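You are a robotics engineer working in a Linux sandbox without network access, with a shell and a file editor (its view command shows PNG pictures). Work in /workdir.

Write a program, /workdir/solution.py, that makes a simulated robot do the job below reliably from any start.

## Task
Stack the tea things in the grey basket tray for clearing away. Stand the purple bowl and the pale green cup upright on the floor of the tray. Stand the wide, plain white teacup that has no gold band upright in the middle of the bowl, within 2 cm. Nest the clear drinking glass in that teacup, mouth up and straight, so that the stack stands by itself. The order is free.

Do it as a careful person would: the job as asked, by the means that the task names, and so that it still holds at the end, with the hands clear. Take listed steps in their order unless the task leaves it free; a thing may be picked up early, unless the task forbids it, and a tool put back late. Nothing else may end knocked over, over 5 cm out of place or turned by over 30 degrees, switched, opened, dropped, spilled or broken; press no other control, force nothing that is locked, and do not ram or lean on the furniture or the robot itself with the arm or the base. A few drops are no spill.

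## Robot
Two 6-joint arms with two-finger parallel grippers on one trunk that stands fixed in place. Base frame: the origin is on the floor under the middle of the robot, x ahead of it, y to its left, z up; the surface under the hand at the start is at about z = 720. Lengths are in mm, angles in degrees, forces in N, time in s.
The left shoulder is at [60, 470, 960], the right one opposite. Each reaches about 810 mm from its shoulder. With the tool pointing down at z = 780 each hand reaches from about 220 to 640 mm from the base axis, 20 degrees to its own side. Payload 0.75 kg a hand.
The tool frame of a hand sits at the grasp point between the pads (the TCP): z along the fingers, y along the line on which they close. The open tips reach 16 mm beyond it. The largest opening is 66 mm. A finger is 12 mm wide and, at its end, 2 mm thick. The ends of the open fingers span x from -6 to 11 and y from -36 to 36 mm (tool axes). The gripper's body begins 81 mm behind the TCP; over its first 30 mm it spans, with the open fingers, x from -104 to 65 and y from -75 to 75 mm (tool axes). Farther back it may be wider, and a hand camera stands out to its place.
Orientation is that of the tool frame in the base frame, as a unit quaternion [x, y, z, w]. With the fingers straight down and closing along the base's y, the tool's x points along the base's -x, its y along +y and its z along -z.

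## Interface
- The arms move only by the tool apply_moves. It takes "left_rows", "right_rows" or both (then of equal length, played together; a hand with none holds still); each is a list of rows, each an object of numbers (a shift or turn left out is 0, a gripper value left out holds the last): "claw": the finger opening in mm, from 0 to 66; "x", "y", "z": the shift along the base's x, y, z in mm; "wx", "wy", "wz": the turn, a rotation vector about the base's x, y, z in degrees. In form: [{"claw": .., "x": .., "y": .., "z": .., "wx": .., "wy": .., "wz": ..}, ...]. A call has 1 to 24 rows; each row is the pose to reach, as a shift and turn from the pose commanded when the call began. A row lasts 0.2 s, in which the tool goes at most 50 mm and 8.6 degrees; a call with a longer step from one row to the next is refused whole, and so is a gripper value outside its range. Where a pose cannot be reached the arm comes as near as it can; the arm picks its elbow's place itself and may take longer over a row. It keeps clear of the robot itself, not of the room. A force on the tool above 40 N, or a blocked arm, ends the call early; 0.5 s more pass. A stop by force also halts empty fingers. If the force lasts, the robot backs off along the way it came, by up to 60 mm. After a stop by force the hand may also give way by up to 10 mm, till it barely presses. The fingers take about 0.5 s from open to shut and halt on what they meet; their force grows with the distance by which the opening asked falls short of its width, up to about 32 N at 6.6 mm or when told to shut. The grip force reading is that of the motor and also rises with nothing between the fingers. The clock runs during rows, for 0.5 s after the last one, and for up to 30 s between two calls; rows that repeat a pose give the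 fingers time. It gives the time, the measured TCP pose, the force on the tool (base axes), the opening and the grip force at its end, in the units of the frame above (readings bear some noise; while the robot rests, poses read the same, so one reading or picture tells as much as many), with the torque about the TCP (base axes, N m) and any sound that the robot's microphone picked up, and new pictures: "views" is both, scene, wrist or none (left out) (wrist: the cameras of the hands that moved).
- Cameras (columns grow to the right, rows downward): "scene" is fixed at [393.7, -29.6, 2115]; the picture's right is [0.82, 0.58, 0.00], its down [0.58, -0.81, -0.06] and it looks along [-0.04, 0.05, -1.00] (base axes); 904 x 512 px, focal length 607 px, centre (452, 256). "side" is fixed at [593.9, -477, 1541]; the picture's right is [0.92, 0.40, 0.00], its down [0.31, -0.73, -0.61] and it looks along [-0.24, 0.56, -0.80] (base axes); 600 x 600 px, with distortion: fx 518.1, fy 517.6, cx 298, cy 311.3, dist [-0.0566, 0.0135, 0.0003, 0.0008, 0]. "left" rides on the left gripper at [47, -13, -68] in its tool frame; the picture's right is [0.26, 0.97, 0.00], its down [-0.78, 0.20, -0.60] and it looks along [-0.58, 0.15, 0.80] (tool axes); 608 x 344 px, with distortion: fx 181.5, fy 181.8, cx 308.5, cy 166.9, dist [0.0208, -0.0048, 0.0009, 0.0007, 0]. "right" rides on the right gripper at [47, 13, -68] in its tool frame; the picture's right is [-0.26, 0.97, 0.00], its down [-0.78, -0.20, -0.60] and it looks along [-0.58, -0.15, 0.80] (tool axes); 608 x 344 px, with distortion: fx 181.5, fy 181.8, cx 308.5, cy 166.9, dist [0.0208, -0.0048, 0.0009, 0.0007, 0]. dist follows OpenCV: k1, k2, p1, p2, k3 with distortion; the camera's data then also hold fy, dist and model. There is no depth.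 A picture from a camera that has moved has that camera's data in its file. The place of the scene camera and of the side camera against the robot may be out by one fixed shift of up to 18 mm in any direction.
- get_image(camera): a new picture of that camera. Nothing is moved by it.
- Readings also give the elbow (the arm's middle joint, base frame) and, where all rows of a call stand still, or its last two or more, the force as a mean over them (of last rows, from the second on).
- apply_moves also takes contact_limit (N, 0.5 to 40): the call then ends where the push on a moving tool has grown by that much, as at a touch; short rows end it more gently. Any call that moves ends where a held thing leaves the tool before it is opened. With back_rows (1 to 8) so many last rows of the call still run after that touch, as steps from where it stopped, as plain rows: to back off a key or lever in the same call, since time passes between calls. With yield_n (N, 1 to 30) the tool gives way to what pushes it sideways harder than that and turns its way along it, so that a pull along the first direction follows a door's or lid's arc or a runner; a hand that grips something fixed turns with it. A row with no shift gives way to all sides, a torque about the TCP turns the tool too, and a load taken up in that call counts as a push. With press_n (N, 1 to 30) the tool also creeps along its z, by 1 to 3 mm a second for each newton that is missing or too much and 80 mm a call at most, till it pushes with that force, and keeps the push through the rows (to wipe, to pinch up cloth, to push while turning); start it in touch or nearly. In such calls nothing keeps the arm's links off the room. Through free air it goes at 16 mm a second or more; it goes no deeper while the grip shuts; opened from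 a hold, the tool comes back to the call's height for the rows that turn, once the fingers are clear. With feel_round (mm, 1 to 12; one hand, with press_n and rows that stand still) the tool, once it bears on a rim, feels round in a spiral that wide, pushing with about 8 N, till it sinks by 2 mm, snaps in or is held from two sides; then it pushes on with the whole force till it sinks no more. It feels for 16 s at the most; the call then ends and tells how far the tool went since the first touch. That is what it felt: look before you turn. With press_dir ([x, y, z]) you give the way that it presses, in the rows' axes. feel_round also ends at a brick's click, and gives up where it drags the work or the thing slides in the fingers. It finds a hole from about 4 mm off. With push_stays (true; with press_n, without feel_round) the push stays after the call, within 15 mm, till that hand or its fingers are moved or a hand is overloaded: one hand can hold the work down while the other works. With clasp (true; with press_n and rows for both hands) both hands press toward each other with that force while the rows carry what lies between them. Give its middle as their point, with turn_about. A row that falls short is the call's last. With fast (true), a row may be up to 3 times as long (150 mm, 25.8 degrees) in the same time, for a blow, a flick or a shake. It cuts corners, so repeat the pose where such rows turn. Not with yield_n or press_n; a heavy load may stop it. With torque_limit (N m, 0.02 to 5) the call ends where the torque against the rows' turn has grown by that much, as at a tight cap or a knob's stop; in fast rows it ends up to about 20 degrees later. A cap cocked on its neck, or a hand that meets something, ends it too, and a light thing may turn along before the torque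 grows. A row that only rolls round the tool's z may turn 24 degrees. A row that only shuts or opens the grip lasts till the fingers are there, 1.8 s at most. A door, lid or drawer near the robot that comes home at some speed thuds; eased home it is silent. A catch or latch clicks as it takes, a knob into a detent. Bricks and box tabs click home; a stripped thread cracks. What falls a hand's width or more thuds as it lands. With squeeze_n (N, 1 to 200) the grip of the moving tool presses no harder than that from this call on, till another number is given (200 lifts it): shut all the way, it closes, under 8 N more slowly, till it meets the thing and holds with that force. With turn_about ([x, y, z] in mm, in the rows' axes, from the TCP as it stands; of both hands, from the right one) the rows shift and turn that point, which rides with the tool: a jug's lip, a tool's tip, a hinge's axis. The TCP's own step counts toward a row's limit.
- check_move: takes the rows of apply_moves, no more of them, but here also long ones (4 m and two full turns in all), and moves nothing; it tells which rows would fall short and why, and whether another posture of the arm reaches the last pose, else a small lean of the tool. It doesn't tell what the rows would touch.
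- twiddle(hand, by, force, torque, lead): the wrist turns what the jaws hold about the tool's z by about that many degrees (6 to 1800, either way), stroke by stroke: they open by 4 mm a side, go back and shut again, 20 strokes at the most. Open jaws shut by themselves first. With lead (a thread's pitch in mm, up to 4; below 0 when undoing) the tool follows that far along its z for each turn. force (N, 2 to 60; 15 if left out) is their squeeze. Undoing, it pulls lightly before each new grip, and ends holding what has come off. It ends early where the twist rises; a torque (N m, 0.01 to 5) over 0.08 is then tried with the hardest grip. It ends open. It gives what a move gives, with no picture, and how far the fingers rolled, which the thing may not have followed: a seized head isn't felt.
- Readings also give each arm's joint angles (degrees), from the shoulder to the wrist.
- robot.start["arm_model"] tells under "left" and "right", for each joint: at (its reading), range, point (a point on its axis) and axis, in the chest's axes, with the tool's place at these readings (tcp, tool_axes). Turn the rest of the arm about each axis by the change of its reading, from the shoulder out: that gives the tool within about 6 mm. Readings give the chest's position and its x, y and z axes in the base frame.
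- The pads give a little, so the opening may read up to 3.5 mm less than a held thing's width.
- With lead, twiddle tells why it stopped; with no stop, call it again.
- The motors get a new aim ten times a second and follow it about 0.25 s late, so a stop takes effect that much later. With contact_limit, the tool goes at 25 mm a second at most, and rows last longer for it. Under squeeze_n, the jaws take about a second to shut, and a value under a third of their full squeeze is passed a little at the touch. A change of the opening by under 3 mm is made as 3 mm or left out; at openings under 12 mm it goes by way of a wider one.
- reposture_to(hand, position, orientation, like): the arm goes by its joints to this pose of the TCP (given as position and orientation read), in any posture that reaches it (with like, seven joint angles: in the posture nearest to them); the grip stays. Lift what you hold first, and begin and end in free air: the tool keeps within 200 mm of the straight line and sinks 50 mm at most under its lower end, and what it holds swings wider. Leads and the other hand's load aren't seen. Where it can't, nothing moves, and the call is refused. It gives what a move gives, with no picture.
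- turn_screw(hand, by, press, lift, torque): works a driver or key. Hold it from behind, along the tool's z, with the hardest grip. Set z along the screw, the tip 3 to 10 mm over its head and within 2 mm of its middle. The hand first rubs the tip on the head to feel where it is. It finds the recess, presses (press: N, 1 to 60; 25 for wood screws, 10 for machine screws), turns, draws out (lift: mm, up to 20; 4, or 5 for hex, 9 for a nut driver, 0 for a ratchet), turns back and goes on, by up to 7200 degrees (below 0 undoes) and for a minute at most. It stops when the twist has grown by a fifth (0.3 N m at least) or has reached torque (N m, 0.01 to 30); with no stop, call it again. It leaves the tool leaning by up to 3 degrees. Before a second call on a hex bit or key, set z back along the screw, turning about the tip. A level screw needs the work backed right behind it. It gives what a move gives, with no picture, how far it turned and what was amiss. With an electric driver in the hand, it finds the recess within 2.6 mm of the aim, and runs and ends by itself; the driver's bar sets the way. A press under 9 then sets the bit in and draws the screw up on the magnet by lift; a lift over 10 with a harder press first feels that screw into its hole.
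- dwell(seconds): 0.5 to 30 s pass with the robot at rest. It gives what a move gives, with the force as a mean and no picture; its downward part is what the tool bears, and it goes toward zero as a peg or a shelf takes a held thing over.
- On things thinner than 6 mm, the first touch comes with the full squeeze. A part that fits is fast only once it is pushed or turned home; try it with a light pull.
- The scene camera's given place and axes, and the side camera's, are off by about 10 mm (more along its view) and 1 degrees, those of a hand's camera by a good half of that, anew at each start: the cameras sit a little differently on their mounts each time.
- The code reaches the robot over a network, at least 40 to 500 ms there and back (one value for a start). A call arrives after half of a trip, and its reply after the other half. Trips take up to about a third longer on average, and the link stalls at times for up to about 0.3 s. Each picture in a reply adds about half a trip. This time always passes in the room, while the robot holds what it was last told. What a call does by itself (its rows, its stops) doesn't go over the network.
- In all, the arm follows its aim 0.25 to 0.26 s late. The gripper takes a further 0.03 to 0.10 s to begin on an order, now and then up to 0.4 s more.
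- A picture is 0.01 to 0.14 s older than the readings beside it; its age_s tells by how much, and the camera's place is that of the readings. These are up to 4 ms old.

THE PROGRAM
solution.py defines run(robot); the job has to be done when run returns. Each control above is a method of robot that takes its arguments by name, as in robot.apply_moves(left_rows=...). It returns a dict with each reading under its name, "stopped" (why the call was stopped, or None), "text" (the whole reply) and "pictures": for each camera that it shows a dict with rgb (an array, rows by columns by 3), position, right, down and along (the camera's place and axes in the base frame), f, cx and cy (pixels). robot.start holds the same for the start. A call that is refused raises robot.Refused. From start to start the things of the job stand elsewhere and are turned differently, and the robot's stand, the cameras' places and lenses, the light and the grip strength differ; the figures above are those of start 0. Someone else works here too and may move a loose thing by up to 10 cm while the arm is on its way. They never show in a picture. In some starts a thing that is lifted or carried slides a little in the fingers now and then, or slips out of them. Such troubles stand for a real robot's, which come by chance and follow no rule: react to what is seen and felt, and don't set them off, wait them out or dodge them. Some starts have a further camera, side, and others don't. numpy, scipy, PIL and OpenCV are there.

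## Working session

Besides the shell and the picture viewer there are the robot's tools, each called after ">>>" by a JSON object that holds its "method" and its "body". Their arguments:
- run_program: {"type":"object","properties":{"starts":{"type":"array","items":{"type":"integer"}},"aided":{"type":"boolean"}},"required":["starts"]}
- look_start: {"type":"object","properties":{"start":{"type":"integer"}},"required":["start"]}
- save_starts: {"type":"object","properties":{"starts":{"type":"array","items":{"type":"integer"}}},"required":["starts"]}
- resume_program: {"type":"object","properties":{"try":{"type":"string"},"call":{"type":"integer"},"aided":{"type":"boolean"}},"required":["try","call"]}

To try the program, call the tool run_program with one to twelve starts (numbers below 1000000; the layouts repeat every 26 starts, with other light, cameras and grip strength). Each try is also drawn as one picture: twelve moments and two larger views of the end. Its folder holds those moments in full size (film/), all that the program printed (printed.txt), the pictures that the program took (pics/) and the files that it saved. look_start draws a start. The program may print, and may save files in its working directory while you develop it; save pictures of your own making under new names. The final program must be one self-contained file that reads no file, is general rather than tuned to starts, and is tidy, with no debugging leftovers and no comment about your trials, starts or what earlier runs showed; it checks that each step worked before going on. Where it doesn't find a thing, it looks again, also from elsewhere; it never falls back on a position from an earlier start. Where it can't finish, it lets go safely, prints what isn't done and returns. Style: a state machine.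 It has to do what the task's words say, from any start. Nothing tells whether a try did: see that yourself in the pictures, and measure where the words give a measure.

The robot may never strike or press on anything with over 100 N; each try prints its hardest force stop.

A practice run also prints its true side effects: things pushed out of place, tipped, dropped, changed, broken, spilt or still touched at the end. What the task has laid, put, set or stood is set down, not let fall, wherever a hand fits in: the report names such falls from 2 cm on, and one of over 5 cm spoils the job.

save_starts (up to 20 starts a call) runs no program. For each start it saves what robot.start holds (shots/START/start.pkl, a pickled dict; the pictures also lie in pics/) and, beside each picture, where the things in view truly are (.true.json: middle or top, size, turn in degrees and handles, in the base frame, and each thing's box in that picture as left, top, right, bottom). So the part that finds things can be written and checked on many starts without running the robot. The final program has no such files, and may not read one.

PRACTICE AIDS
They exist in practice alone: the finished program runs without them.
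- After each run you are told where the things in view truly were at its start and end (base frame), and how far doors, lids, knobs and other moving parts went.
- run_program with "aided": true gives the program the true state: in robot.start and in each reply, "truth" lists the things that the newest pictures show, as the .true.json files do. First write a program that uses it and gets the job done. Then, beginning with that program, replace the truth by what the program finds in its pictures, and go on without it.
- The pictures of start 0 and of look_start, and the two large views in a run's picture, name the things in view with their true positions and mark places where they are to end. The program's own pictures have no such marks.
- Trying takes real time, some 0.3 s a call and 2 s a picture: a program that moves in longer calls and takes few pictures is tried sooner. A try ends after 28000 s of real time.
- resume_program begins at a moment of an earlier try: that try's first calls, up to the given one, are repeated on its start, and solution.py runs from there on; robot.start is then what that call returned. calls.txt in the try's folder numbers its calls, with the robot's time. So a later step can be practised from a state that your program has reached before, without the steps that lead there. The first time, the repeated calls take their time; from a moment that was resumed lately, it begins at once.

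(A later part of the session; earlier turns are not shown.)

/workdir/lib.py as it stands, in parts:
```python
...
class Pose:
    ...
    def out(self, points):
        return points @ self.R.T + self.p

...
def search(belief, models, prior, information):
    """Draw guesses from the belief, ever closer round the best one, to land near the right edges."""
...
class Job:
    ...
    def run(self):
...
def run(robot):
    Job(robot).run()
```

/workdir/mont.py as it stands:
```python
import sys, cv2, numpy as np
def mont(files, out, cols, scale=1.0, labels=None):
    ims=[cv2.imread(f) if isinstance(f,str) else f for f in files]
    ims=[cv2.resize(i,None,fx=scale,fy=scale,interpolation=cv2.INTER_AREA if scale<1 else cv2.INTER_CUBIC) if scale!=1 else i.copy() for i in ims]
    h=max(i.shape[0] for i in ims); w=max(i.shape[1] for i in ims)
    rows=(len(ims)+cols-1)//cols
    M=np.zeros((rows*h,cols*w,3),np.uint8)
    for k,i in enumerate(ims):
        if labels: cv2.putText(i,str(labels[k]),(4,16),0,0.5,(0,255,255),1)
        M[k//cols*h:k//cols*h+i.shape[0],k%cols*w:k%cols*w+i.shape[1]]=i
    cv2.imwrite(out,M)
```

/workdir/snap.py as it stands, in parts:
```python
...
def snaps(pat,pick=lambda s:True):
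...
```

```bash
cd /workdir && python3 st.py 015_start60 | cut -c1-220 | head -8; grep -n "== take teacup" runs/015_start60/trace.txt; awk '/== approach teacup/{f=1} f{print; n++} n>42{exit}' runs/015_start60/trace.txt | cut -c1-200
```

```text
##### 015_start60 calls 169  rms [1.1 0.9 2.1] z -15..4 elb 38.0 F 36 pitch ['0', '0', '0']
   carry  42  held bowl [-0.2 -0.6  4.6 -0.4  1.   0.4] [342.9   1.1 811.9  -0.4   1.1  -0.1] TRUE [340.   4. 810.] tilt 1 yaw 4.0
    98   move left [487.9 214.9 879.8] v 14 err [ 0.3 -1.9  3.1 -0.5 -0.1  0.2] F [ 3.8 -2.9  2.2] w 0.0 elb 78 j6 -26 STOP stopped in row 11 (left hand): the held thing left the tool; the commanded pose is now the measu
    98 !! TROUBLE carry the left arm was stopped: stopped in row 11 (left hand): the held thing left the tool; the commanded pose is now the measured one
   105 !! TROUBLE approach the white teacup is not where it was
   110 !! TROUBLE approach the white teacup is not where it was
   114 !! TROUBLE approach the white teacup is not where it was
   116  locate teacup 2 False [515.1 189.1 720.    0.    0.  -60. ] TRUE [501.3 195.  675. ] tilt 58 yaw -73.0
197: 91 == take teacup cpu 13
 85 == approach teacup cpu 11
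 86   move left [490.4 214.9 895. ] v 30 err [ 2.8 -0.4 -1.2 -0.3  0.2 -0.1] F [-16.9  11.6  -1.6] w 29.4 elb 76 j6 -26 
 87   fit#86 left tray 67/0.94 bowl 32/0.91 teacup 65/1.00 cup 0/0.00
 87  at teacup [522.9 238.4 720.2   0.   -0.  -88. ] TRUE [520.  240.5 720. ] tilt 0 yaw -90.0
 88   move left [484.6 211.6 841. ] v 20 err [ 0.9  0.2  0.7  0.  -0.1 -0.3] F [ 3.6 -2.7  5.9] w 29.4 elb 81 j6 -25 
 89   fit#87 left tray 86/0.87 bowl 35/0.86 teacup 71/1.00 cup 0/0.00
 89  at teacup [522.7 238.3 720.3   0.   -0.  -88. ] TRUE [520.  240.5 720. ] tilt 0 yaw -90.0
 90   move left [486.4 212.8 814.1] v 20 err [-1.1 -0.6 -0.8  0.   0.1  0. ] F [ 1.  -1.2  4. ] w 29.4 elb 83 j6 -25 
 91   fit#88 left tray 94/0.88 bowl 1/0.00 teacup 80/1.00 cup 0/0.00
 91   fit#89 left tray 94/0.88 teacup 80/1.00 cup 0/0.00
 91  at teacup [522.3 238.7 720.3   0.   -0.  -88. ] TRUE [520.  240.5 720. ] tilt 0 yaw -90.0
 91  grip left [ 22.6 -34.3  56. ] pitch 0
 91 == take teacup cpu 13
 92   move left [488.8 214.9 776.3] v 8 err [ 0.7  0.5 -0.2  0.1  0.1  0.2] F [ 2.5 -2.4  4.6] w 29.4 elb 83 j6 -24 
 93   fit#90 left tray 80/0.88 bowl 0/0.00 teacup 100/0.99 cup 0/0.00
 93  at teacup [523.1 238.9 720.3   0.   -0.  -88. ] TRUE [520.  240.5 720. ] tilt 0 yaw -90.0
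 94  w 3.1 TRUE [519.1 242.5 720. ] tilt 1 yaw -86.0
 94 == lift teacup cpu 13
 95   move left [489.8 215.6 800.8] v 7 err [-0.6  0.1 -1.   0.1  0.3 -0.1] F [ -0.9   0.2 -10.4] w 3.1 elb 82 j6 -25 
 96   fit#91 left tray 84/0.94 bowl 22/0.95 cup 12/0.83
 96   fit#92 left teacup 87/1.00
 96  held teacup [-1.4 -1.7 -1.5 -0.4 -0.5  1.6] [520.1 240.5 742.9  -0.2   0.6 -86.6] TRUE [517.1 242.5 741. ] tilt 2 yaw -86.0
 96 == carry teacup cpu 14
 98   move left [487.9 214.9 879.8] v 14 err [ 0.3 -1.9  3.1 -0.5 -0.1  0.2] F [ 3.8 -2.9  2.2] w 0.0 elb 78 j6 -26 STOP stopped in row 11 (left hand): the held thing left the tool; the commanded pose
 98 !! TROUBLE carry the left arm was stopped: stopped in row 11 (left hand): the held thing left the tool; the commanded pose is now the measured one
 98 == recover teacup cpu 14
 99   move left [484.8 211.2 922.7] v 8 err [ -2.5   3.3 -14.7   1.1   1.4   0.1] F [ 0.5  1.7 -8.3] w 0.0 elb 76 j6 -26 
100   fit#93 left tray 85/1.00 bowl 69/1.00 cup 0/0.00
100 == choose teacup cpu 14
101   move left [ 270.  450. 1040.] v 30 err [ 0.   0.1 -0.7  0.1 -0.   0.1] F [10.4 -3.8  4.7] w 0.0 elb 121 j6 3 
102   fit#94 scene tray 156/1.00 bowl 72/1.00 cup 29/1.00 glass 82/0.70
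102   fit#95 left teacup 38/0.50
102   fit#96 scene teacup 33/0.52
102   fit#97 left teacup 8/0.12
102   fit#98 scene teacup 26/0.58
102  locate teacup 2 True [ 293.2 -585.3  720.     0.     0.    72. ] TRUE [501.3 195.  675. ] tilt 58 yaw -73.0
102 == approach teacup cpu 14
104   move right [ 332.9 -574.6  895. ] v 30 err [-1.7  0.4 -2.1 -0.4  0.5  0. ] F [-11.5   5.1   1.7] w 29.8 elb 119 j6 -131 
105   fit#99 right teacup 53/0.21
105 !! TROUBLE approach the white teacup is not where it was
105 == recover teacup cpu 18
105 == choose teacup cpu 18
107   move right [ 270. -450. 1040.] v 30 err [-1.1 -0.2  1.   0.1 -0.2  0. ] F [ 1.  -1.7 -9.2] w 29.8 elb 122 j6 8 
```

```bash
cd /workdir && awk '/== take glass/{f=1} f{print; n++} n>34{exit}' runs/015_start59/trace.txt | cut -c1-200; echo; head -40 runs/015_start56/trace.txt | cut -c1-180
```

```text
121 == take glass cpu 16
122   move right [ 319.4 -256.4  817.7] v 8 err [-1.4  0.9 -0.4  0.1  0.1 -0.1] F [3.6 1.4 5.3] w 29.6 elb 108 j6 23 
123   fit#105 right tray 56/0.79 bowl 9/0.78 teacup 0/0.00 cup 0/0.00 glass 199/0.70
123  at glass [ 325.9 -288.4  719.8   -0.     0.    -0. ] TRUE [ 320. -290.  720.] tilt 0 yaw -90.0
124  w 5.1 TRUE [ 319. -289.  719.] tilt 1 yaw -92.0
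124 == lift glass cpu 17
125   move right [ 318.1 -255.9  842.2] v 7 err [-1.1 -0.9 -3.8 -0.3  0.4  0.2] F [ -0.7  -2.1 -11.5] w 5.1 elb 107 j6 23 
126   fit#106 right tray 58/0.81 bowl 37/0.78 teacup 22/1.00 cup 2/0.00
126   fit#107 right tray 58/0.81 bowl 37/0.78 teacup 22/1.00
126   fit#108 right glass 124/0.73
126  held glass [ 2.4  0.1 -2.5  0.  -0.7  0.6] [ 324.5 -289.   738.1   -0.2   -0.1    0.7] TRUE [ 318. -288.  741.] tilt 1 yaw -91.0
126 == carry glass cpu 17
128   move right [ 317.  -256.7  923.3] v 14 err [  2.2  -0.3 -21.1  -0.   -0.3  -0.1] F [1.6 0.6 1. ] w 0.0 elb 103 j6 24 STOP stopped in row 8 (right hand): the held thing left the tool; the command
128 !! TROUBLE carry the right arm was stopped: stopped in row 8 (right hand): the held thing left the tool; the commanded pose is now the measured one
128 == recover glass cpu 17
128 == choose glass cpu 17
129   move right [ 270. -450. 1040.] v 30 err [-4.8  0.2 -7.9 -0.6  1.2  0.3] F [ 2.   1.4 -8.6] w 0.0 elb 122 j6 7 
130   fit#109 scene tray 216/1.00 bowl 101/1.00 teacup 48/1.00 cup 38/0.95
130   fit#110 right glass 0/0.00
130   fit#111 scene glass 90/0.38
130   fit#112 right glass 169/0.11
130   fit#113 scene glass 103/0.71
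130  locate glass 2 True [ 295.1 -238.4  720.    -0.    -0.     0. ] TRUE [ 291. -241.  720.] tilt 0 yaw -106.0
130 == approach glass cpu 17
132   move right [ 322.4 -219.8  908.7] v 30 err [ 1.1  1.8 -0.5 -0.   0.  -0. ] F [-10.1 -10.1  -0.8] w 30.0 elb 106 j6 -76 
133   fit#114 right tray 132/0.95 bowl 17/1.00 teacup 0/0.00 cup 67/0.91 glass 138/0.72
133  at glass [ 297.1 -239.8  720.1   -0.    -0.     0. ] TRUE [ 291. -241.  720.] tilt 0 yaw -106.0
134   move right [ 329.4 -218.3  883.6] v 20 err [ 0.6 -3.5  1.4 -0.   0.2  0.1] F [1.9 2.  6. ] w 30.0 elb 108 j6 -78 
135   fit#115 right tray 126/0.96 bowl 14/1.00 teacup 0/0.00 cup 74/0.91 glass 151/0.79
135  at glass [ 297.3 -239.6  720.2   -0.    -0.     0. ] TRUE [ 291. -241.  720.] tilt 0 yaw -106.0
136   move right [ 327.5 -219.3  856.7] v 20 err [-0.1  1.5 -1.7 -0.1 -0.1  0.2] F [2.4 0.5 7. ] w 30.0 elb 110 j6 -77 
137   fit#116 right tray 119/0.97 bowl 7/1.00 teacup 0/0.00 cup 81/0.72 glass 184/0.78
137  at glass [ 297.3 -239.2  720.2   -0.    -0.     0. ] TRUE [ 291. -241.  720.] tilt 0 yaw -106.0
137  grip right [27.4 18.6 98.7] pitch 0
137 == take glass cpu 20

  0 == survey None cpu 1
  1   move left [ 270.  450. 1040.] v 30 err [-0.3  0.6 -3.6  0.3  0.3  0. ] F [11.2 -1.4  4.1] w 66.0 elb 121 j6 6 
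  2   move right [ 270. -450. 1040.] v 30 err [-0.8  0.2 -3.  -0.1  0.  -0.2] F [11.7  3.2  2.6] w 66.0 elb 121 j6 6 
  3   fit#0 scene tray 198/0.94
  3  locate tray 1 True [405.3 -72.5 720.    0.    0.   81.9] TRUE [413. -83. 720.] tilt 0 yaw 82.0
  3 == calibrate None cpu 2
  5   move left [345.   22.3 992. ] v 30 err [-1.   0.4 -0.8  0.3  0.2 -0.1] F [-14.   23.9  -7.2] w 52.0 elb 45 j6 -0 
  6   fit#1 left -1 47/0.74 1 43/0.86
  6   fit#2 left tray 113/1.00
  7   move left [353.6   1.9 874.9] v 30 err [ 0.3  0.1 -0.  -0.2 -0.2  0.1] F [-11.   18.1   1. ] w 52.0 elb 37 j6 -33 
  8   fit#3 left -1 48/0.44 1 43/0.49
  8   fit#4 left tray 183/1.00
  9 !! TROUBLE calibrate row 11 steps farther than a row can; nothing moved
  9 == recover None cpu 3
  9 == survey None cpu 3
 10   move left [365.1   7.2 885. ] v 20 err [ 0.4 -1.2  1.3 -0.1  0.1 -0.4] F [-1.5  2.7 -7.5] w 52.0 elb 33 j6 -34 
 12   move left [ 270.  450. 1040.] v 30 err [-0.1 -0.9  2.1  0.1 -0.2  0.1] F [ 6.8 -1.6 -1.8] w 52.0 elb 120 j6 6 
 13   fit#5 scene tray 198/0.95
 13  locate tray 1 True [405.3 -70.1 720.    0.    0.   81.8] TRUE [413. -83. 720.] tilt 0 yaw 82.0
 13 == calibrate None cpu 4
 15   move left [344.8  24.5 992. ] v 30 err [-0.5 -0.  -1.2  0.1 -0.  -0.1] F [-13.   22.3  -8.1] w 52.0 elb 47 j6 -0 
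 16   fit#6 left -1 47/0.77 1 43/0.84
 16   fit#7 left tray 112/1.00
 17   move left [353.4   1.5 874.9] v 30 err [-0.4  0.8  0.1 -0.   0.1  0. ] F [-9.2 15.9  0.9] w 52.0 elb 36 j6 -33 
 18   fit#8 left -1 47/0.91 1 43/1.00
 18   fit#9 left tray 184/1.00
 20 !! TROUBLE calibrate row 11 steps farther than a row can; nothing moved
 20 == recover None cpu 5
 20 == survey None cpu 5
 20 !! TROUBLE survey a pose is out of the left arm's reach
 20 == recover None cpu 5
 20 == survey None cpu 5
 20 !! TROUBLE survey a pose is out of the left arm's reach
 20 == recover None cpu 5
 20 == survey None cpu 5
 20 !! TROUBLE survey a pose is out of the left arm's reach
 20 == recover None cpu 5
 20 == survey None cpu 5
 20 !! TROUBLE survey a pose is out of the left arm's reach
 20 == recover None cpu 5
```

```bash
cd /workdir && cat > lg2.py <<'E'
import sys,pickle,numpy as np
L=pickle.load(open('/workdir/runs/%s/log.pkl'%sys.argv[1],'rb'))
for i in range(int(sys.argv[2]),int(sys.argv[3])):
    n,kw,r=L[i]
    if isinstance(r,str): print(i,n,r); continue
    rows=kw.get('left_rows') or kw.get('right_rows'); h='left' if 'left_rows' in kw or kw.get('camera')=='left' else 'right'
    print(i,n,r.get('t'),[round(x['z']) for x in rows] if rows else kw,r.get(h+'_position'),r.get(h+'_grip_width'),r.get(h+'_grasp_force'),r.get('stopped'),{k:v for k,v in r.items() if 'sound' in k or 'heard' in k})
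    for o in r.get('truth') or []:
        if o['name']==sys.argv[4]: print('     ',o.get('centre'),o.get('foot_top_z'),o.get('tilt'),o.get('yaw'))
E
python3 lg2.py 015_start60 94 101 teacup; python3 lg2.py 013_start3 96 103 teacup;  python3 lg2.py 015_start59 124 131 "drinking glass"; python3 - <<'E'
import pickle
L=pickle.load(open('/workdir/runs/015_start60/log.pkl','rb'))
print(L[97][2]['text'][:1500])
E
ls runs/015_start60 runs/013_start3; tail -5 runs/013_start3/printed.txt
```

```text
94 apply_moves 188.3 [0, 0, 0] [488.5, 214.8, 777.1] 3.1 28.8 None {}
      [520.0, 230.0, 751.0] [720.0, 783.0] 1 -86.0
      None None None -86.0
95 apply_moves 190.5 [25, 27, 32, 37, 43, 48, 50, 50] [487.6, 215.5, 801.0] 3.1 29.4 None {}
      [518.0, 230.0, 774.0] [741.0, 807.0] 2 -86.0
      None None None -86.0
96 get_image None {'camera': 'left'} None None None None {}
      [518.0, 230.0, 774.0] [741.0, 807.0] 2 -86.0
      None None None -86.0
97 apply_moves 194.0 [0, 5, 11, 21, 33, 46, 59, 68, 75, 80, 80] [487.9, 213.6, 883.4] 0.0 20.8 stopped in row 11 (left hand): the held thing left the tool; the commanded pose is now the measured one {}
      [505.0, 183.0, 749.0] [675.0, 823.0] 58 -73.0
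      None None None -73.0
98 dwell 195.1 {'seconds': 0.5} [264.0, -442.8, 1039.1] 23.9 0.1 None {}
      [505.0, 183.0, 749.0] [675.0, 823.0] 58 -73.0
      None None None -73.0
99 apply_moves 197.7 [0, 3, 7, 13, 20, 27, 33, 37, 40, 40] [482.5, 215.7, 908.2] 0.0 19.6 None {}
      [505.0, 183.0, 749.0] [675.0, 823.0] 58 -73.0
      None None None -73.0
100 get_image None {'camera': 'left'} None None None None {}
      [505.0, 183.0, 749.0] [675.0, 823.0] 58 -73.0
      None None None -73.0
96 get_image None {'camera': 'left'} None None None None {}
      [520.0, 228.0, 751.0] [720.0, 782.0] 0 -90.0
      None None None -90.0
97 apply_moves 202.6 [0, 0, 0] [487.0, 211.3, 777.0] 2.7 32.8 None {}
      [519.0, 229.0, 751.0] [720.0, 782.0] 0 -87.0
      None None None -87.0
98 apply_moves 205.0 [25, 27, 32, 38, 44, 48, 50, 50] [487.0, 210.9, 799.9] 2.7 32.7 None {}
      [519.0, 228.0, 773.0] [741.0, 805.0] 1 -87.0
      None None None -87.0
99 get_image None {'camera': 'left'} None None None None {}
      [519.0, 228.0, 773.0] [741.0, 806.0] 1 -87.0
      None None None -87.0
100 apply_moves 208.4 [0, 5, 12, 21, 34, 47, 59, 69, 76, 81, 81] [486.1, 209.2, 854.9] 0.0 26.0 stopped in row 7 (left hand): the held thing left the tool; the commanded pose is now the measured one {}
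      [517.0, 190.0, 749.0] [675.0, 823.0] 58 -82.0
      None None None -82.0
101 apply_moves 211.2 [0, 3, 7, 13, 20, 27, 33, 37, 40, 40] [480.6, 212.3, 880.0] 0.0 25.7 None {}
      [517.0, 190.0, 749.0] [675.0, 823.0] 58 -82.0
      None None None -82.0
102 get_image None {'camera': 'left'} None None None None {}
      [517.0, 190.0, 749.0] [675.0, 823.0] 58 -82.0
      None None None -82.0
124 apply_moves 254.6 [0, 0, 0] [313.1, -259.4, 820.5] 5.1 24.4 None {}
      [319.0, -289.0, 775.0] [719.0, 830.0] 1 -92.0
125 apply_moves 256.9 [13, 15, 20, 25, 31, 36, 38, 38] [312.5, -259.9, 842.2] 5.1 24.0 None {}
      [317.0, -288.0, 795.0] [740.0, 850.0] 1 -91.0
126 get_image None {'camera': 'right'} None None None None {}
      [318.0, -288.0, 796.0] [741.0, 850.0] 1 -91.0
127 apply_moves 260.3 [0, 5, 11, 19, 30, 43, 55, 66, 75, 81, 85, 85] [314.6, -260.4, 905.2] 0.0 18.8 stopped in row 8 (right hand): the held thing left the tool; the commanded pose is now the measured one {}
      [292.0, -241.0, 774.0] [720.0, 829.0] 0 -106.0
128 dwell 261.5 {'seconds': 0.5} [314.5, -260.4, 905.2] 0.0 19.0 None {}
      [291.0, -241.0, 774.0] [720.0, 828.0] 0 -106.0
129 apply_moves 265.0 [-4, 2, 9, 18, 30, 45, 60, 76, 91, 105, 116, 124, 130, 130] [258.3, -449.3, 1032.9] 0.0 19.3 None {}
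      [291.0, -241.0, 774.0] [720.0, 828.0] 0 -106.0
130 get_image None {'camera': 'scene'} None None None None {}
      [291.0, -241.0, 774.0] [720.0, 828.0] 0 -106.0
t: 194.0
left_position: [487.9, 213.6, 883.4]
left_orientation: [0.515, 0.855, 0.061, 0.025]
left_wrist_force: [3.7, -3.0, 1.5]
left_ft_torque: [0.28, 0.25, 0.05]
left_grip_width: 0.0
left_grasp_force: 20.8
left_joint angles: [33.8, 31.6, 0.0, 78.4, -7.8, 67.7, -25.6]
left_elbow: [233.0, 354.1, 1183.9]
right_position: [263.9, -442.8, 1039.1]
right_orientation: [0.033, 0.999, 0.022, 0.002]
right_wrist_force: [-0.7, -0.6, -1.8]
right_ft_torque: [0.07, 0.1, 0.02]
right_grip_width: 23.9
right_grasp_force: 0.1
right_joint angles: [5.2, -29.5, 0.0, 121.7, 2.5, 87.3, 8.8]
right_elbow: [-36.2, -479.1, 1250.1]
left joints allow a turn about the tool's z of: [150.0, -200.0]
chest position: [0.1, -0.0, 959.9]
chest axes: [[1.0, 0.0, 0.0], [0.0, 1.0, 0.0], [0.0, 0.0, 1.0]]
stopped in row 11 (left hand): the held thing left the tool; the commanded pose is now the measured one
runs/013_start3:
calls.txt
film
film.png
log.pkl
over.pkl
pics
printed.txt
snaps.pkl
solution.py
trace.txt

runs/015_start60:
calls.txt
film
film.png
log.pkl
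over.pkl
pics
printed.txt
snaps.pkl
solution.py
trace.txt
approach: no grip on the white teacup will do
approach: no grip on the white teacup will do
approach: the white teacup is not where it was
Not done: the white teacup does not stand in the purple bowl.
Not done: the drinking glass does not stand in the white teacup.
```

```bash
cd /workdir && awk '/== approach teacup/{f=1} f{print; n++} n>75{exit}' runs/015_start52/trace.txt | grep -v "fit#.* left" | cut -c1-170; echo; awk '/== lower glass/{f=1} f{print; n++} n>75{exit}' runs/015_start38/trace.txt | cut -c1-170
```

```text
 86 == approach teacup cpu 11
 87   move left [484.5 167.4 895. ] v 30 err [ 3.6  0.1 -1.9 -0.   0.2 -0. ] F [-18.1  14.3  -2.8] w 31.7 elb 68 j6 -23 
 88  at teacup [517.2 191.2 720.1   0.   -0.  -88. ] TRUE [520.  190.5 720. ] tilt 0 yaw -90.0
 89   move left [478.9 164.4 840.8] v 20 err [ 0.5 -1.8  1.5 -0.1 -0.2 -0.1] F [ 4.8 -3.4  5.4] w 31.7 elb 73 j6 -21 
 90  at teacup [517.4 191.2 720.1   0.    0.  -88. ] TRUE [520.  190.5 720. ] tilt 0 yaw -90.0
 91   move left [481.1 165.7 813.9] v 20 err [-1.  -0.5  0.2  0.1 -0.1  0.2] F [ 3.8 -4.6  4.7] w 31.7 elb 75 j6 -20 
 92 !! TROUBLE approach the white teacup is not where it was
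 92 == recover teacup cpu 14
 93   move left [477.1 163.2 853.8] v 8 err [ 0.1  0.9  0.4 -0.2  0.2 -0.3] F [-1.   2.  -8.4] w 31.7 elb 73 j6 -21 
 94 == choose teacup cpu 14
 95   move left [477.1 164.1 885. ] v 20 err [ 0.2 -0.4 -0.6 -0.   0.  -0.1] F [-1.7  2.1 -7.9] w 31.7 elb 71 j6 -22 
 96   move left [ 270.  450. 1040.] v 30 err [ 0.   0.8  0.4 -0.   0.1  0.2] F [11.5 -2.5  5.3] w 31.7 elb 121 j6 2 
 97   fit#93 scene tray 149/1.00 bowl 71/1.00 cup 27/0.96 glass 77/0.61
 97   fit#95 scene teacup 31/1.00
 97  locate teacup 2 True [419.7 181.2 720.1   0.    0.  -92. ] TRUE [422.8 180.5 720. ] tilt 0 yaw -89.0
 97 == approach teacup cpu 14
 98   move left [455.7 161.5 895. ] v 30 err [ 0.1 -0.9 -1.4 -0.2 -0.1 -0.2] F [-18.8  14.6  -2.8] w 31.7 elb 67 j6 93 
 99  at teacup [419.2 182.  720.1   0.   -0.  -92. ] TRUE [422.8 180.5 720. ] tilt 0 yaw -89.0
100   move left [460.  159.3 840.9] v 20 err [ 0.  -1.   1.   0.1  0.2  0.3] F [ 4.9 -2.8  5. ] w 31.7 elb 69 j6 93 
101  at teacup [419.6 181.8 720.1  -0.   -0.  -92. ] TRUE [422.8 180.5 720. ] tilt 0 yaw -89.0
102   move left [458.5 160.3 814. ] v 20 err [-0.8 -0.6 -0.4  0.1 -0.1 -0. ] F [ 5.  -2.9  4.5] w 31.7 elb 72 j6 93 
103  at teacup [419.6 181.8 720.1  -0.   -0.  -92. ] TRUE [422.8 180.5 720. ] tilt 0 yaw -89.0
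103  grip left [18.4 36.7 56. ] pitch -0
103 == take teacup cpu 16
104   move left [455.6 162.1 776.1] v 8 err [ 1.2  2.5 -0.9  0.1  0.4 -0.2] F [-0.6 -0.9  4.7] w 31.7 elb 73 j6 92 
105  at teacup [419.6 180.9 720.1  -0.   -0.  -92. ] TRUE [422.8 180.5 720. ] tilt 0 yaw -89.0
106   move left [455.6 161.2 776.2] v 8 err [-0.6 -1.  -0.1 -0.1 -0.5 -0.1] F [ 17.1 -12.4  -7. ] w 31.7 elb 74 j6 93 
107  w 3.8 TRUE [421.8 181.5 719. ] tilt 1 yaw -89.0
107 == lift teacup cpu 17
108   move left [454.1 160.8 802.1] v 7 err [ 0.3 -0.3 -2.8  0.1  0.1 -0. ] F [ -2.6   0.8 -10.9] w 3.5 elb 73 j6 93 
109  held teacup [ 1.   1.9 -2.6  1.8 -1.6 -0.4] [420.4 180.1 740.9  -1.5  -1.9 -92.4] TRUE [422.8 180.5 737. ] tilt 3 yaw -89.0
109 == carry teacup cpu 17
110   move left [456.4 159.7 880.2] v 14 err [ 0.7 -0.2 -0.2 -0.1 -0.3  0.2] F [ -2.1   1.5 -10.7] w 2.6 elb 64 j6 93 
112   move left [340.4 -10.1 880.2] v 18 err [-1.5 -0.4 -1.5  0.1  0.3  0. ] F [-12.   24.   -3.6] w 2.2 elb 61 j6 -44 
113  held teacup [ 9.2  0.5 -3.5 -3.2 -9.7 -0.2] [376.2  -9.  818.6  10.4  -0.2 104.8] TRUE [378.2 -22.3 793. ] tilt 6 yaw 100.0
113  at bowl [378.  -23.  723.1   0.2  -0.3  44.9] TRUE [380. -25. 723.] tilt 0 yaw 23.0
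113 == lower teacup cpu 17
114   move left [342.5 -18.4 873. ] v 10 err [ 1.3 -0.3  0.8 -0.2  0.1 -0.1] F [ 12.3 -24.7  -2.9] w 2.2 elb 70 j6 -48 
115  held teacup [ 0.  0. -0. -0.  0. -0.] [380.4 -29.3 813.9  -0.1   0.1 104.9] TRUE [382.2 -40.3 779. ] tilt 13 yaw 100.0
116   move left [342.5 -18.8 821.8] v 10 err [-1.1  1.  -0.4  0.3  0.   0. ] F [ 2.1 -2.1  4.5] w 2.2 elb 73 j6 -47 
117  held teacup [-4.2  1.7 -2.4  1.9  3.5 -0.2] [377.7 -32.5 758.6  -3.6   0.9 104.8] TRUE [381.2 -39.3 728. ] tilt 12 yaw 100.0
118   move left [342.1 -18.9 801.4] v 10 err [-0.4 -1.5  3.7 -0.7 -0.3 -0.1] F [-8.6 17.7  5.7] w 2.2 elb 70 j6 -44 
119   move left [342.1 -18.9 801.4] v 10 err [-0.8 -1.5  2.  -0.1 -0.2 -0.2] F [-10.6  18.9   4.6] w 2.2 elb 70 j6 -44 
120  held teacup [-10.1  -0.4 -10.    2.9   7.    0.1] [381.2 -40.4 730.4  -7.8   0.7 104.8] TRUE [385.2 -39.3 720. ] tilt 8 yaw 100.0
121   move left [338.1 -19.1 812.6] v 8 err [ 1.7  3.2 -5.3  0.5  0.4  0.3] F [-10.5  23.    1.1] w 2.2 elb 61 j6 -42 
122   move left [338.1 -19.1 812.6] v 8 err [-0.5 -0.1 -1.3  0.4  0.2  0.2] F [ -1.2   2.7 -11.1] w 2.2 elb 60 j6 -42 
122 == set_down teacup cpu 18
123   move left [338.1 -19.1 795.6] v 4 err [-0.7 -3.3  5.5 -0.4 -0.6 -0.2] F [  3.5 -10.3   9.3] w 2.2 elb 61 j6 -41 
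123  w 2.2 TRUE [383.2 -35.3 725. ] tilt 2 yaw 100.0
123 == release teacup cpu 18
125   move left [329.8 -20.2 841.5] v 8 err [ 1.5  0.5  2.8 -0.3 -0.1  0.1] F [ 0.2  1.3 -8.7] w 20.2 elb 61 j6 -41 
125  w 20.2 TRUE [385.2 -36.3 727. ] tilt 0 yaw 100.0
125 == check teacup cpu 18

135 == lower glass cpu 19
136   move right [352.4 -40.6 903.5] v 10 err [ 0.8  0.2  0.9  0.  -0.1 -0. ] F [1.5 4.7 4.3] w 5.1 elb 59 j6 -57 
137   fit#123 right tray 96/1.00 bowl 75/1.00 teacup 25/1.00 cup 36/0.94
137   fit#124 right glass 138/0.79
137  held glass [-0.1 -0.1 -0.1 -0.3  0.  -0.3] [381.8 -25.2 807.3   0.2  -0.4 119.7] TRUE [378. -25. 807.] tilt 1 yaw 29.0
138   move right [352.9 -40.4 869.8] v 10 err [ 0.2 -1.1 -0.3  0.2  0.5 -0.2] F [1.8 4.4 3.3] w 4.8 elb 62 j6 -56 
139   fit#125 right tray 112/1.00 bowl 89/1.00 teacup 25/1.00 cup 30/0.93
139   fit#126 right glass 140/0.79
139  held glass [-5.4 -3.1 -1.3 -1.1  3.  -1. ] [385.2 -29.9 770.8  -1.8  -2.  118.8] TRUE [378. -28. 770.] tilt 3 yaw 27.0
140   move right [352.1 -41.1 848.9] v 10 err [-0.   0.4  0.3 -0.2 -0.3 -0.2] F [1.4 4.1 2.9] w 4.8 elb 64 j6 -57 
141   fit#127 right tray 106/1.00 bowl 88/1.00 teacup 29/1.00 cup 21/0.86
141   fit#128 right glass 141/0.69
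141  held glass [-0.  0.  0.  0.  0. -0.] [380.9 -25.3 749.6  -0.1  -0.3 119.8] TRUE [376. -25. 750.] tilt 1 yaw 28.0
141 == set_down glass cpu 20
142   move right [352.1 -41.1 832. ] v 4 err [ 0.2  0.1  3.4  0.3 -0.3  0.1] F [ 3.3  9.5 11.1] w 4.5 elb 66 j6 -57 
142  w 4.5 TRUE [377. -24. 738.] tilt 0 yaw 27.0
142 == release glass cpu 20
144   move right [343.6 -32.  879.5] v 8 err [-1.2  1.  -1.5 -0.2  0.1  0.4] F [-0.1 -3.  -7.7] w 30.4 elb 61 j6 -58 
144  w 30.4 TRUE [377. -24. 738.] tilt 0 yaw 27.0
144 == check glass cpu 20
145   fit#129 right tray 132/1.00 bowl 106/1.00 teacup 30/0.97 cup 15/1.00 glass 154/0.49
145   fit#130 right tray 132/1.00 bowl 101/1.00 teacup 31/0.97 cup 15/1.00
145 !! TROUBLE check the drinking glass is not where it was
145 == recover glass cpu 20
146   move right [334.6 -22.7 916.6] v 8 err [ 0.7 -0.6 -1.4 -0.1  0.  -0.2] F [-1.  -1.8 -8.8] w 30.4 elb 55 j6 -58 
147   fit#131 right tray 120/1.00 bowl 103/1.00 teacup 59/0.63 cup 16/1.00
147 == choose glass cpu 20
149   move right [ 270. -450. 1040.] v 30 err [-0.1  0.   1.5 -0.2 -0.3 -0.1] F [10.5  0.9  3.2] w 30.4 elb 120 j6 4 
150   fit#132 scene tray 224/1.00 bowl 105/1.00 teacup 51/0.76 cup 41/0.95
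150   fit#133 right glass 126/0.48
150   fit#134 scene glass 105/0.50
150   fit#135 right glass 0/0.00
150   fit#136 scene glass 118/0.36
150   fit#137 right glass 0/0.00
150   fit#138 scene glass 118/0.36
150  locate glass 2 False [381.1 -24.6 737.4   0.   -0.  120.1] TRUE [377. -24. 738.] tilt 0 yaw 27.0
150 == seek glass cpu 21
151   move left [ 400.4  259.8 1002.2] v 30 err [-0.7  0.6 -8.4  0.8  0.9 -0. ] F [-12.    7.5  -4.1] w 52.5 elb 77 j6 -2 
152   fit#139 left tray 74/0.91 bowl 17/1.00 teacup 0/0.00 cup 0/0.00
153   move left [ 270.  450. 1040.] v 30 err [ 0.7 -0.2  3.1 -0.2 -0.1 -0.1] F [10.6 -0.3  7.5] w 52.5 elb 120 j6 3 
153   fit#140 left glass 25/0.52
153   fit#141 left glass 26/0.42
153   fit#142 left glass 22/0.64
153  locate glass 1 True [ 602.8 -255.8  720.     0.     0.     0. ] TRUE [377. -24. 738.] tilt 0 yaw 27.0
153 == approach glass cpu 21
154   move right [ 581.2 -280.8  908.7] v 30 err [ 1.   0.9 -1.2 -0.1 -0.   0.5] F [-24.9  -8.9  -4.1] w 30.4 elb 56 j6 61 
155   fit#143 right tray 0/0.00 bowl 0/0.00 teacup 0/0.00 cup 0/0.00 glass 135/0.06
155   fit#144 right tray 0/0.00 bowl 0/0.00 teacup 0/0.00 cup 0/0.00
155 !! TROUBLE approach the drinking glass is not where it was
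155 == recover glass cpu 22
155 == choose glass cpu 22
156   move right [ 270. -450. 1040.] v 30 err [ 1.  -0.7  1.2  0.  -0.3 -0.3] F [11.8  1.9  2.4] w 30.4 elb 120 j6 4 
157   fit#145 scene tray 224/1.00 bowl 105/1.00 teacup 51/0.76 cup 41/0.95
157   fit#146 right glass 83/0.43
157   fit#147 scene glass 118/0.16
157   fit#148 right glass 0/0.00
157   fit#149 scene glass 112/0.22
157  locate glass 2 False [ 602.8 -255.8  720.     0.     0.     0. ] TRUE [377. -24. 738.] tilt 0 yaw 27.0
157 == seek glass cpu 22
158   move left [ 400.4  259.8 1002.2] v 30 err [ 0.6 -1.5 -0.3 -0.1 -0.   0.3] F [-15.9  12.1  -6.5] w 52.5 elb 76 j6 -2 
159   fit#150 left tray 77/0.90 bowl 22/0.95 teacup 0/0.00 cup 0/0.00
160   move left [ 270.  450. 1040.] v 30 err [ 0.7 -0.2  1.8  0.  -0.5 -0.2] F [12.1 -3.4  5.2] w 52.5 elb 120 j6 3 
160   fit#151 left glass 24/0.38
160   fit#152 left glass 31/0.65
160  locate glass 1 True [ 605.5 -317.7  720.     0.     0.     0. ] TRUE [377. -24. 738.] tilt 0 yaw 27.0
160 == approach glass cpu 22
161   move right [ 591.1 -347.5  908.7] v 30 err [ 0.7  1.  -0.5  0.1  0.2  0.2] F [-24.1  -5.6  -3.6] w 30.4 elb 59 j6 39 
162   fit#153 right cup 0/0.00 glass 132/0.11
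162   fit#154 right cup 0/0.00
162 !! TROUBLE approach the drinking glass is not where it was
162 == recover glass cpu 23
162 == choose glass cpu 23
163   move right [ 270. -450. 1040.] v 30 err [ 1.  -0.7  0.2 -0.1 -0.3 -0.1] F [11.9  2.9  3.8] w 30.4 elb 121 j6 4 
164   fit#155 scene tray 224/1.00 bowl 105/1.00 teacup 51/0.76 cup 41/0.95
164   fit#156 right glass 0/0.00
164   fit#157 scene glass 112/0.19
```

```bash
cd /workdir && cat > sl.py <<'E'
"""true height of the held thing under the hand, call by call"""
import sys,glob,pickle,numpy as np,re
N={'purple plastic bowl':'bowl','teacup':'teacup','gold-banded cup':'cup','drinking glass':'glass'}
for d in sorted(glob.glob('/workdir/runs/%s*'%sys.argv[1])):
    L=pickle.load(open(d+'/log.pkl','rb')); T=open(d+'/trace.txt').read().split('\n')
    ev=[(int(l.split()[0]),l.split()[2],l.split()[3]) for l in T if ' == ' in l]
    for k,(i,st,name) in enumerate(ev):
        if st!='lift': continue
        j=next(e[0] for e in ev[k:] if e[1] in('set_down','recover')); out=[]; base=None
        for n,kw,r in L[i:j+1]:
            if n!='apply_moves' or isinstance(r,str): continue
            h='left' if 'left_rows' in kw else 'right'
            o=[o for o in r.get('truth') or [] if N.get(o['name'])==name and 'centre' in o and o['centre'][0]<680]
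            if not o: out.append(None); continue
            dz=r[h+'_position'][2]-o[0]['centre'][2]; base=dz if base is None else base
            out.append((dz-base,o[0]['tilt'],r[h+'_grip_width']))
        v=[x for x in out if x]
        if v and (max(abs(x[0]) for x in v)>float(sys.argv[2]) or max(x[1] for x in v)>4): print(d[-11:],name,' '.join('%.0f/%d/%.1f'%x if x else '-' for x in out))
E
python3 sl.py '01[345]' 6; python3 - <<'E'
import pickle
L=pickle.load(open('/workdir/runs/015_start60/log.pkl','rb'))
for o in L[0][2]['truth']:
    if o['name'] in('gold-banded cup','teacup','drinking glass'): print(o)
E
```

```text
/013_start3 teacup 0/0/2.7 1/1/2.7 80/58/0.0
/013_start5 bowl 0/0/2.7 3/2/2.7 2/0/2.7 6/1/2.7 10/1/2.7 9/0/2.7 9/0/2.7 9/0/2.7 9/1/2.7 9/0/2.7
/013_start5 teacup 0/1/2.7 11/3/2.3 9/1/2.3 11/2/2.3 11/1/2.3 11/1/2.3 10/1/2.3 11/1/2.3
/013_start5 glass 0/1/4.2 0/1/4.2 2/1/4.2 1/1/4.2 -0/0/4.2 1/1/4.2 -0/1/4.2 0/1/4.2 0/1/4.2 1/2/4.2 1/5/4.0
/013_start8 glass 0/1/2.5 1/1/2.5 0/1/2.5 5/4/2.4 6/3/2.4 5/1/2.4 5/1/2.4 6/1/2.4
014_start31 teacup 0/0/3.3 1/2/3.3 2/2/2.5 2/2/2.5 11/6/2.4 15/2/2.2 15/2/2.2 14/1/2.2
014_start35 cup 0/3/4.1 -1/3/4.1 1/3/3.8 4/2/3.8 6/3/3.8 6/5/3.6 6/1/3.6 7/0/3.6
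014_start35 glass 0/0/2.4 16/6/3.6 14/3/2.4 14/1/2.4 18/3/2.4 17/0/2.4 17/0/2.4 16/1/2.4
014_start36 bowl 0/0/3.1 2/2/2.7 1/1/2.7 4/1/2.7 6/1/2.7 7/1/2.7 6/1/2.7 6/1/2.7
014_start37 bowl 0/0/2.5 1/0/2.5 -4/1/2.2 -7/2/2.2 -8/2/2.2 -6/1/2.2 -6/1/2.2 -6/0/2.2
015_start38 cup 0/0/4.2 1/2/3.8 -0/1/3.8 2/1/3.2 7/2/2.6 6/1/2.6 12/1/2.6 12/0/2.6
015_start52 teacup 0/1/3.8 2/3/3.5 17/4/2.6 25/8/2.2 24/6/2.2 24/13/2.2 24/12/2.2 22/8/2.2 20/8/2.2 23/5/2.2 24/5/2.2
015_start53 glass 0/1/2.7 1/1/2.7 9/2/2.4 8/3/2.4 8/2/2.4 7/1/2.4 7/1/2.4 8/1/2.4 8/2/2.4 8/2/2.4
015_start54 bowl 0/0/2.7 -4/1/2.3 -3/0/2.3 -3/1/2.3 -10/1/2.1 -10/1/2.1 -9/0/2.1 -10/0/2.1
015_start57 bowl 0/0/3.1 4/2/2.7 1/0/2.7 4/0/2.7 8/1/2.7 7/0/2.7 6/0/2.7 7/0/2.7 6/0/2.7
015_start58 cup 0/1/4.5 1/1/4.5 0/5/4.5 -1/4/4.5 -2/5/4.5 -2/4/4.5 -2/5/4.5 -2/5/4.5 -2/5/4.5 -1/6/4.5 -1/8/4.5
015_start59 glass 0/1/5.1 2/1/5.1 86/0/0.0
015_start60 bowl 0/0/2.8 1/1/2.5 -1/0/2.5 -2/0/2.5 -7/1/2.5 -6/0/2.5 -5/0/2.5 -6/0/2.5
015_start60 teacup 0/1/3.1 1/2/3.1 108/58/0.0
015_start61 cup 0/2/4.0 0/1/4.0 0/4/3.5 4/4/3.5 6/7/3.2 5/1/3.2 5/1/3.2 5/3/3.0 4/3/3.0 5/0/3.0 5/0/3.0 4/1/3.0 5/0/3.0 5/0/3.0
015_start62 bowl 0/0/3.3 3/3/2.7 1/1/2.7 5/1/2.7 6/1/2.7 7/1/2.7 6/1/2.7 6/1/2.7
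015_start62 teacup 0/1/2.5 1/2/2.4 4/3/2.2 6/3/2.2 7/4/2.2 6/1/2.2 6/1/2.2 5/1/2.2
{'name': 'gold-banded cup', 'centre': [435.0, -254.0, 755.0], 'size': [95.0, 66.0, 70.0], 'yaw': -90.0, 'tilt': 0, 'foot_top_z': [720.0, 790.0], 'handles': [[435.0, -294.0, 763.0]]}
{'name': 'teacup', 'centre': [520.0, 228.0, 751.0], 'size': [112.0, 86.0, 62.0], 'yaw': -90.0, 'tilt': 0, 'foot_top_z': [720.0, 782.0], 'handles': [[520.0, 176.0, 760.0]]}
{'name': 'drinking glass', 'centre': [320.0, -240.0, 774.0], 'size': [72.0, 70.0, 108.0], 'yaw': -90.0, 'tilt': 0, 'foot_top_z': [720.0, 828.0]}
{'name': 'teacup', 'top': [520.0, 240.0, 727.0], 'size': [35.0, 35.0], 'yaw': -90.0}
```

```bash
cd /workdir && grep -l -i "liquid\|ml\b" shots/*/*.json shots/*/*/*.json start0/pics/*.json 2>/dev/null | head -3; python3 - <<'E'
import pickle,glob
seen={}
for f in glob.glob('/workdir/runs/015_start6[01]/log.pkl'):
    for n,kw,r in pickle.load(open(f,'rb')):
        if isinstance(r,dict):
            for o in r.get('truth') or []:
                if 'cup' in o['name'] or 'glass' in o['name']: seen.setdefault((o['name'],tuple(o)),o)
for o in seen.values(): print(o)
E
python3 - <<'E'
import pickle,cv2,numpy as np,sys
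sys.path.insert(0,'/workdir')
from mont import mont
L=pickle.load(open('/workdir/runs/015_start60/log.pkl','rb'))
S=pickle.load(open('/workdir/runs/015_start60/snaps.pkl','rb'))
idx=[s['i'] for s in S if s['state'] in('take','lift') and s['name'] in('cup','teacup')]+[100,102]
ims=[]
for i in idx:
    c,p=next(iter(L[i][2]['pictures'].items())); im=((p['rgb'][...,::-1]/255.)**.7*255).astype(np.uint8)
    ims.append(cv2.resize(im,(912,516),interpolation=cv2.INTER_CUBIC))
mont(ims,'/workdir/v/a.png',2,1,[str(i) for i in idx])
E
```

```text
{'name': 'gold-banded cup', 'centre': [435.0, -254.0, 755.0], 'size': [95.0, 66.0, 70.0], 'yaw': -90.0, 'tilt': 0, 'foot_top_z': [720.0, 790.0], 'handles': [[435.0, -294.0, 763.0]]}
{'name': 'teacup', 'centre': [520.0, 228.0, 751.0], 'size': [112.0, 86.0, 62.0], 'yaw': -90.0, 'tilt': 0, 'foot_top_z': [720.0, 782.0], 'handles': [[520.0, 175.0, 760.0]]}
{'name': 'drinking glass', 'centre': [320.0, -240.0, 774.0], 'size': [72.0, 70.0, 108.0], 'yaw': -90.0, 'tilt': 0, 'foot_top_z': [720.0, 828.0]}
{'name': 'teacup', 'top': [520.0, 240.0, 727.0], 'size': [35.0, 35.0], 'yaw': -90.0}
```

View /workdir/v/a.png

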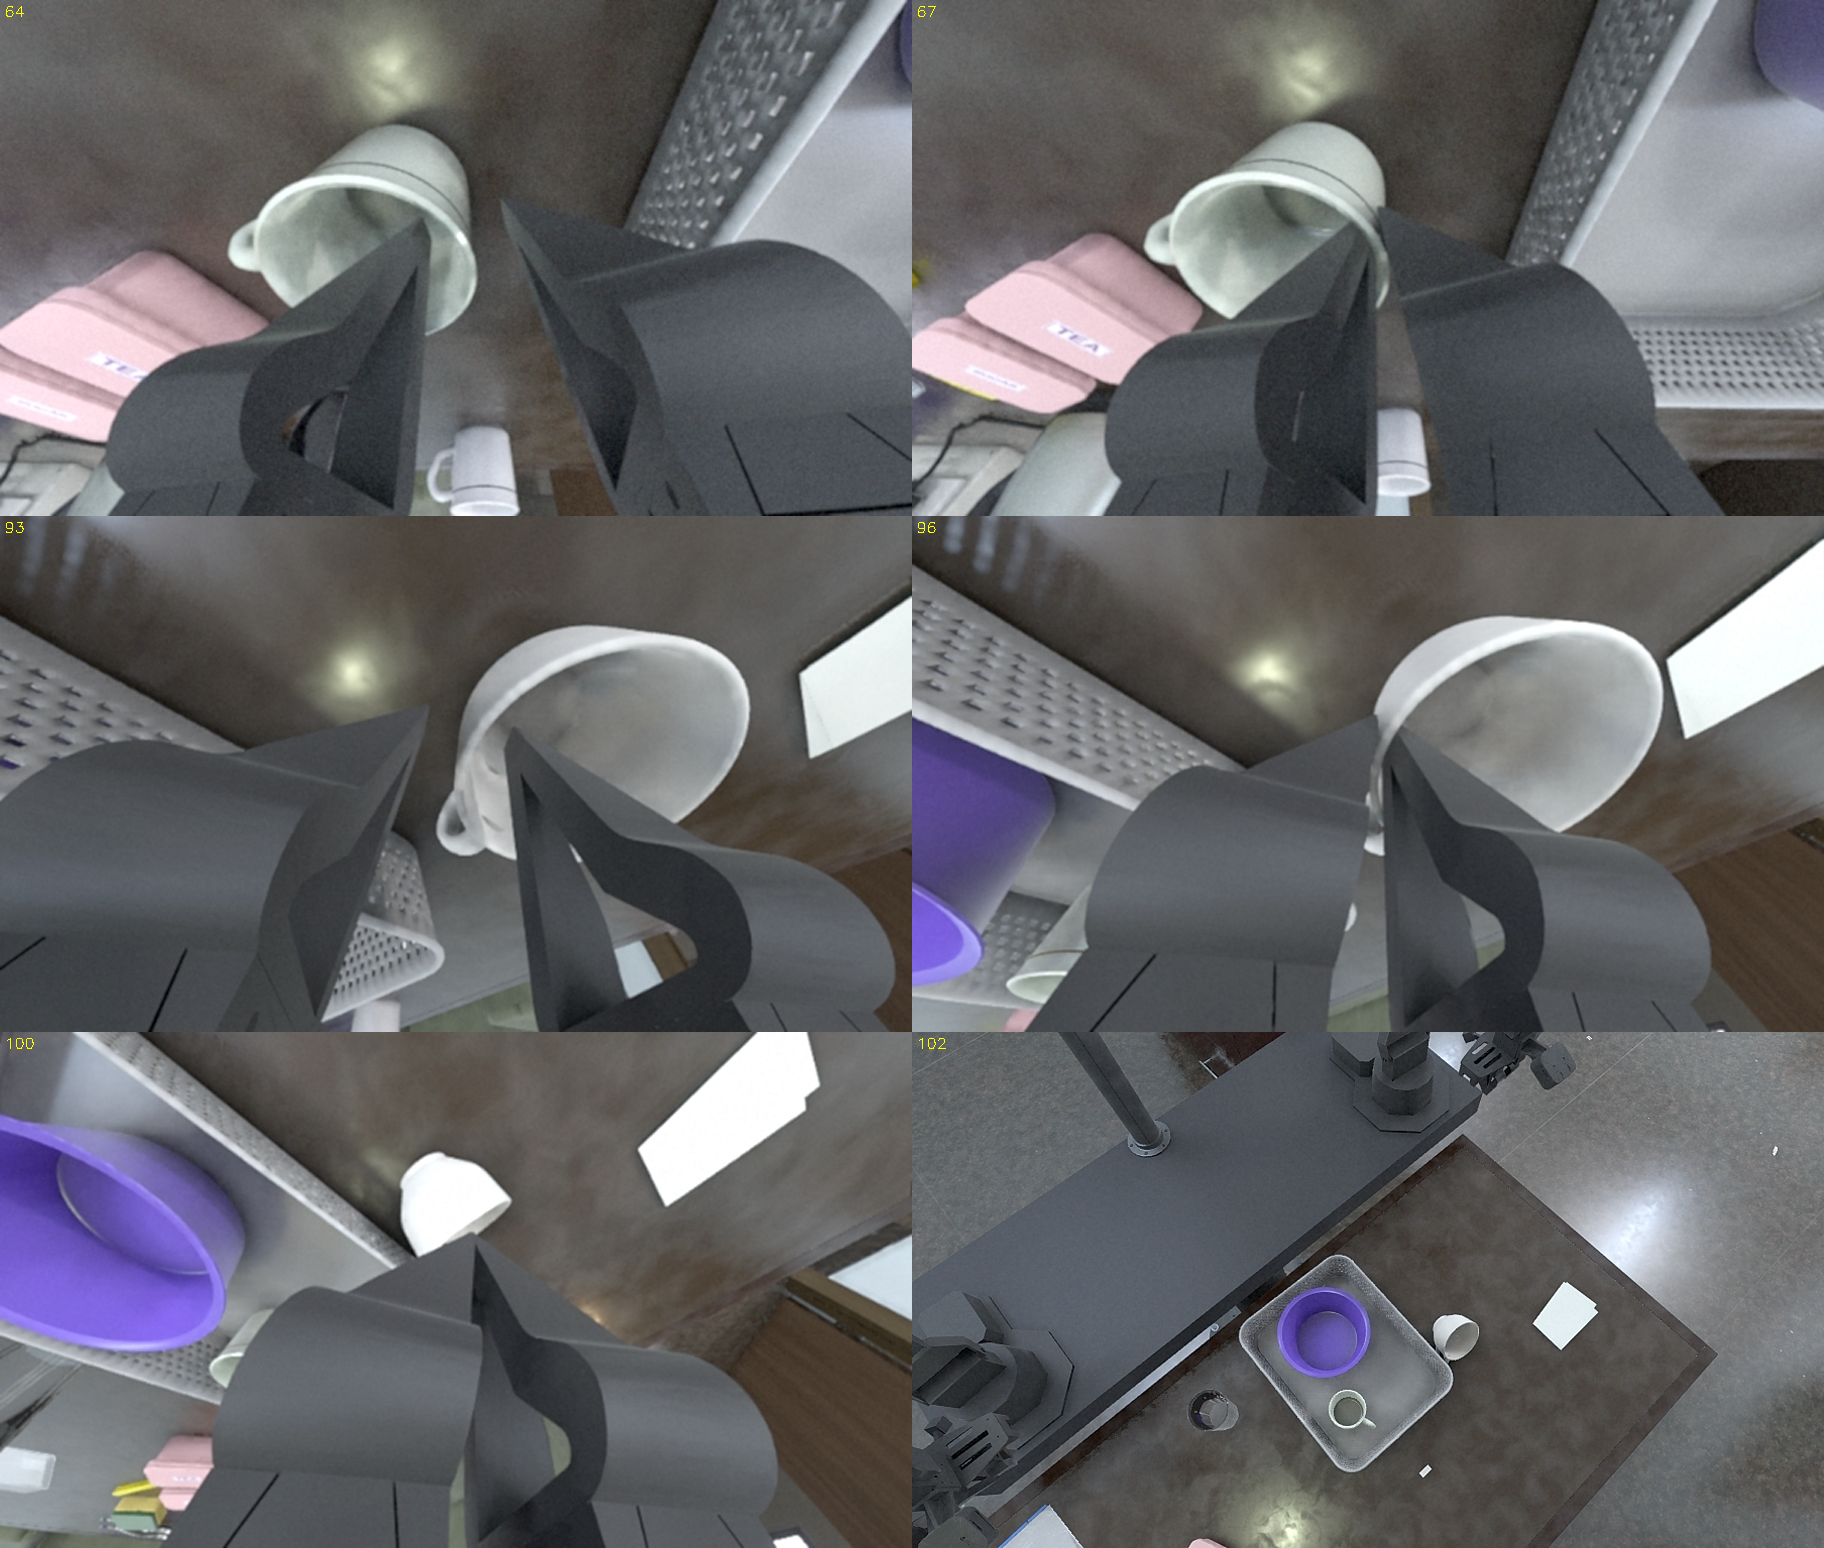

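```bash
cd /workdir && grep -n "fit#.* left teacup" runs/015_start52/trace.txt | sed -n 3,8p | cut -c1-80; python3 - <<'E'
import pickle,glob,numpy as np,cv2,re
from mont import mont
ims=[];lab=[]
def add(run,k,sc,w,h):
    d='/workdir/runs/'+run; L=pickle.load(open(d+'/log.pkl','rb')); O=pickle.load(open(d+'/over.pkl','rb'))
    i,c,P=O[k]; raw=((L[i][2]['pictures'][c]['rgb'][...,::-1]/255.)**.7*255).astype(np.uint8); raw=cv2.resize(raw,None,fx=sc,fy=sc,interpolation=cv2.INTER_CUBIC)
    im=raw.copy()
    for u,v,hh in P: cv2.circle(im,(int((u+.5)*sc),int((v+.5)*sc)),1,(0,255,0) if hh else (0,0,255),-1)
    cen=P[-60:,:2].mean(0)*sc
    for x in (raw,im): ims.append(cv2.getRectSubPix(x,(w,h),(float(cen[0]),float(cen[1])))); lab.append('%s %d'%(run[-7:],k))
add('015_start38',129,2.2,420,380); add('015_start38',134,6,420,380)
T=open('/workdir/runs/015_start52/trace.txt').read().split('\n')
ks=[int(re.search(r'fit#(\d+)',l).group(1)) for l in T if re.search(r'fit#\d+ left teacup \d+/\S+$',l) and int(l.split()[0]) in(113,115)]
for k in ks: add('015_start52',k,1.6,420,380)
mont(ims,'/workdir/v/a.png',4,1,lab)
E
```

```text
48: 26   fit#29 left teacup 53/0.94
49: 26   fit#30 left teacup 14/0.86
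94: 37   fit#58 left teacup 0/0.00
207: 97   fit#94 left teacup 61/1.00
230:109   fit#101 left teacup 83/0.94
236:113   fit#103 left teacup 88/0.53
```

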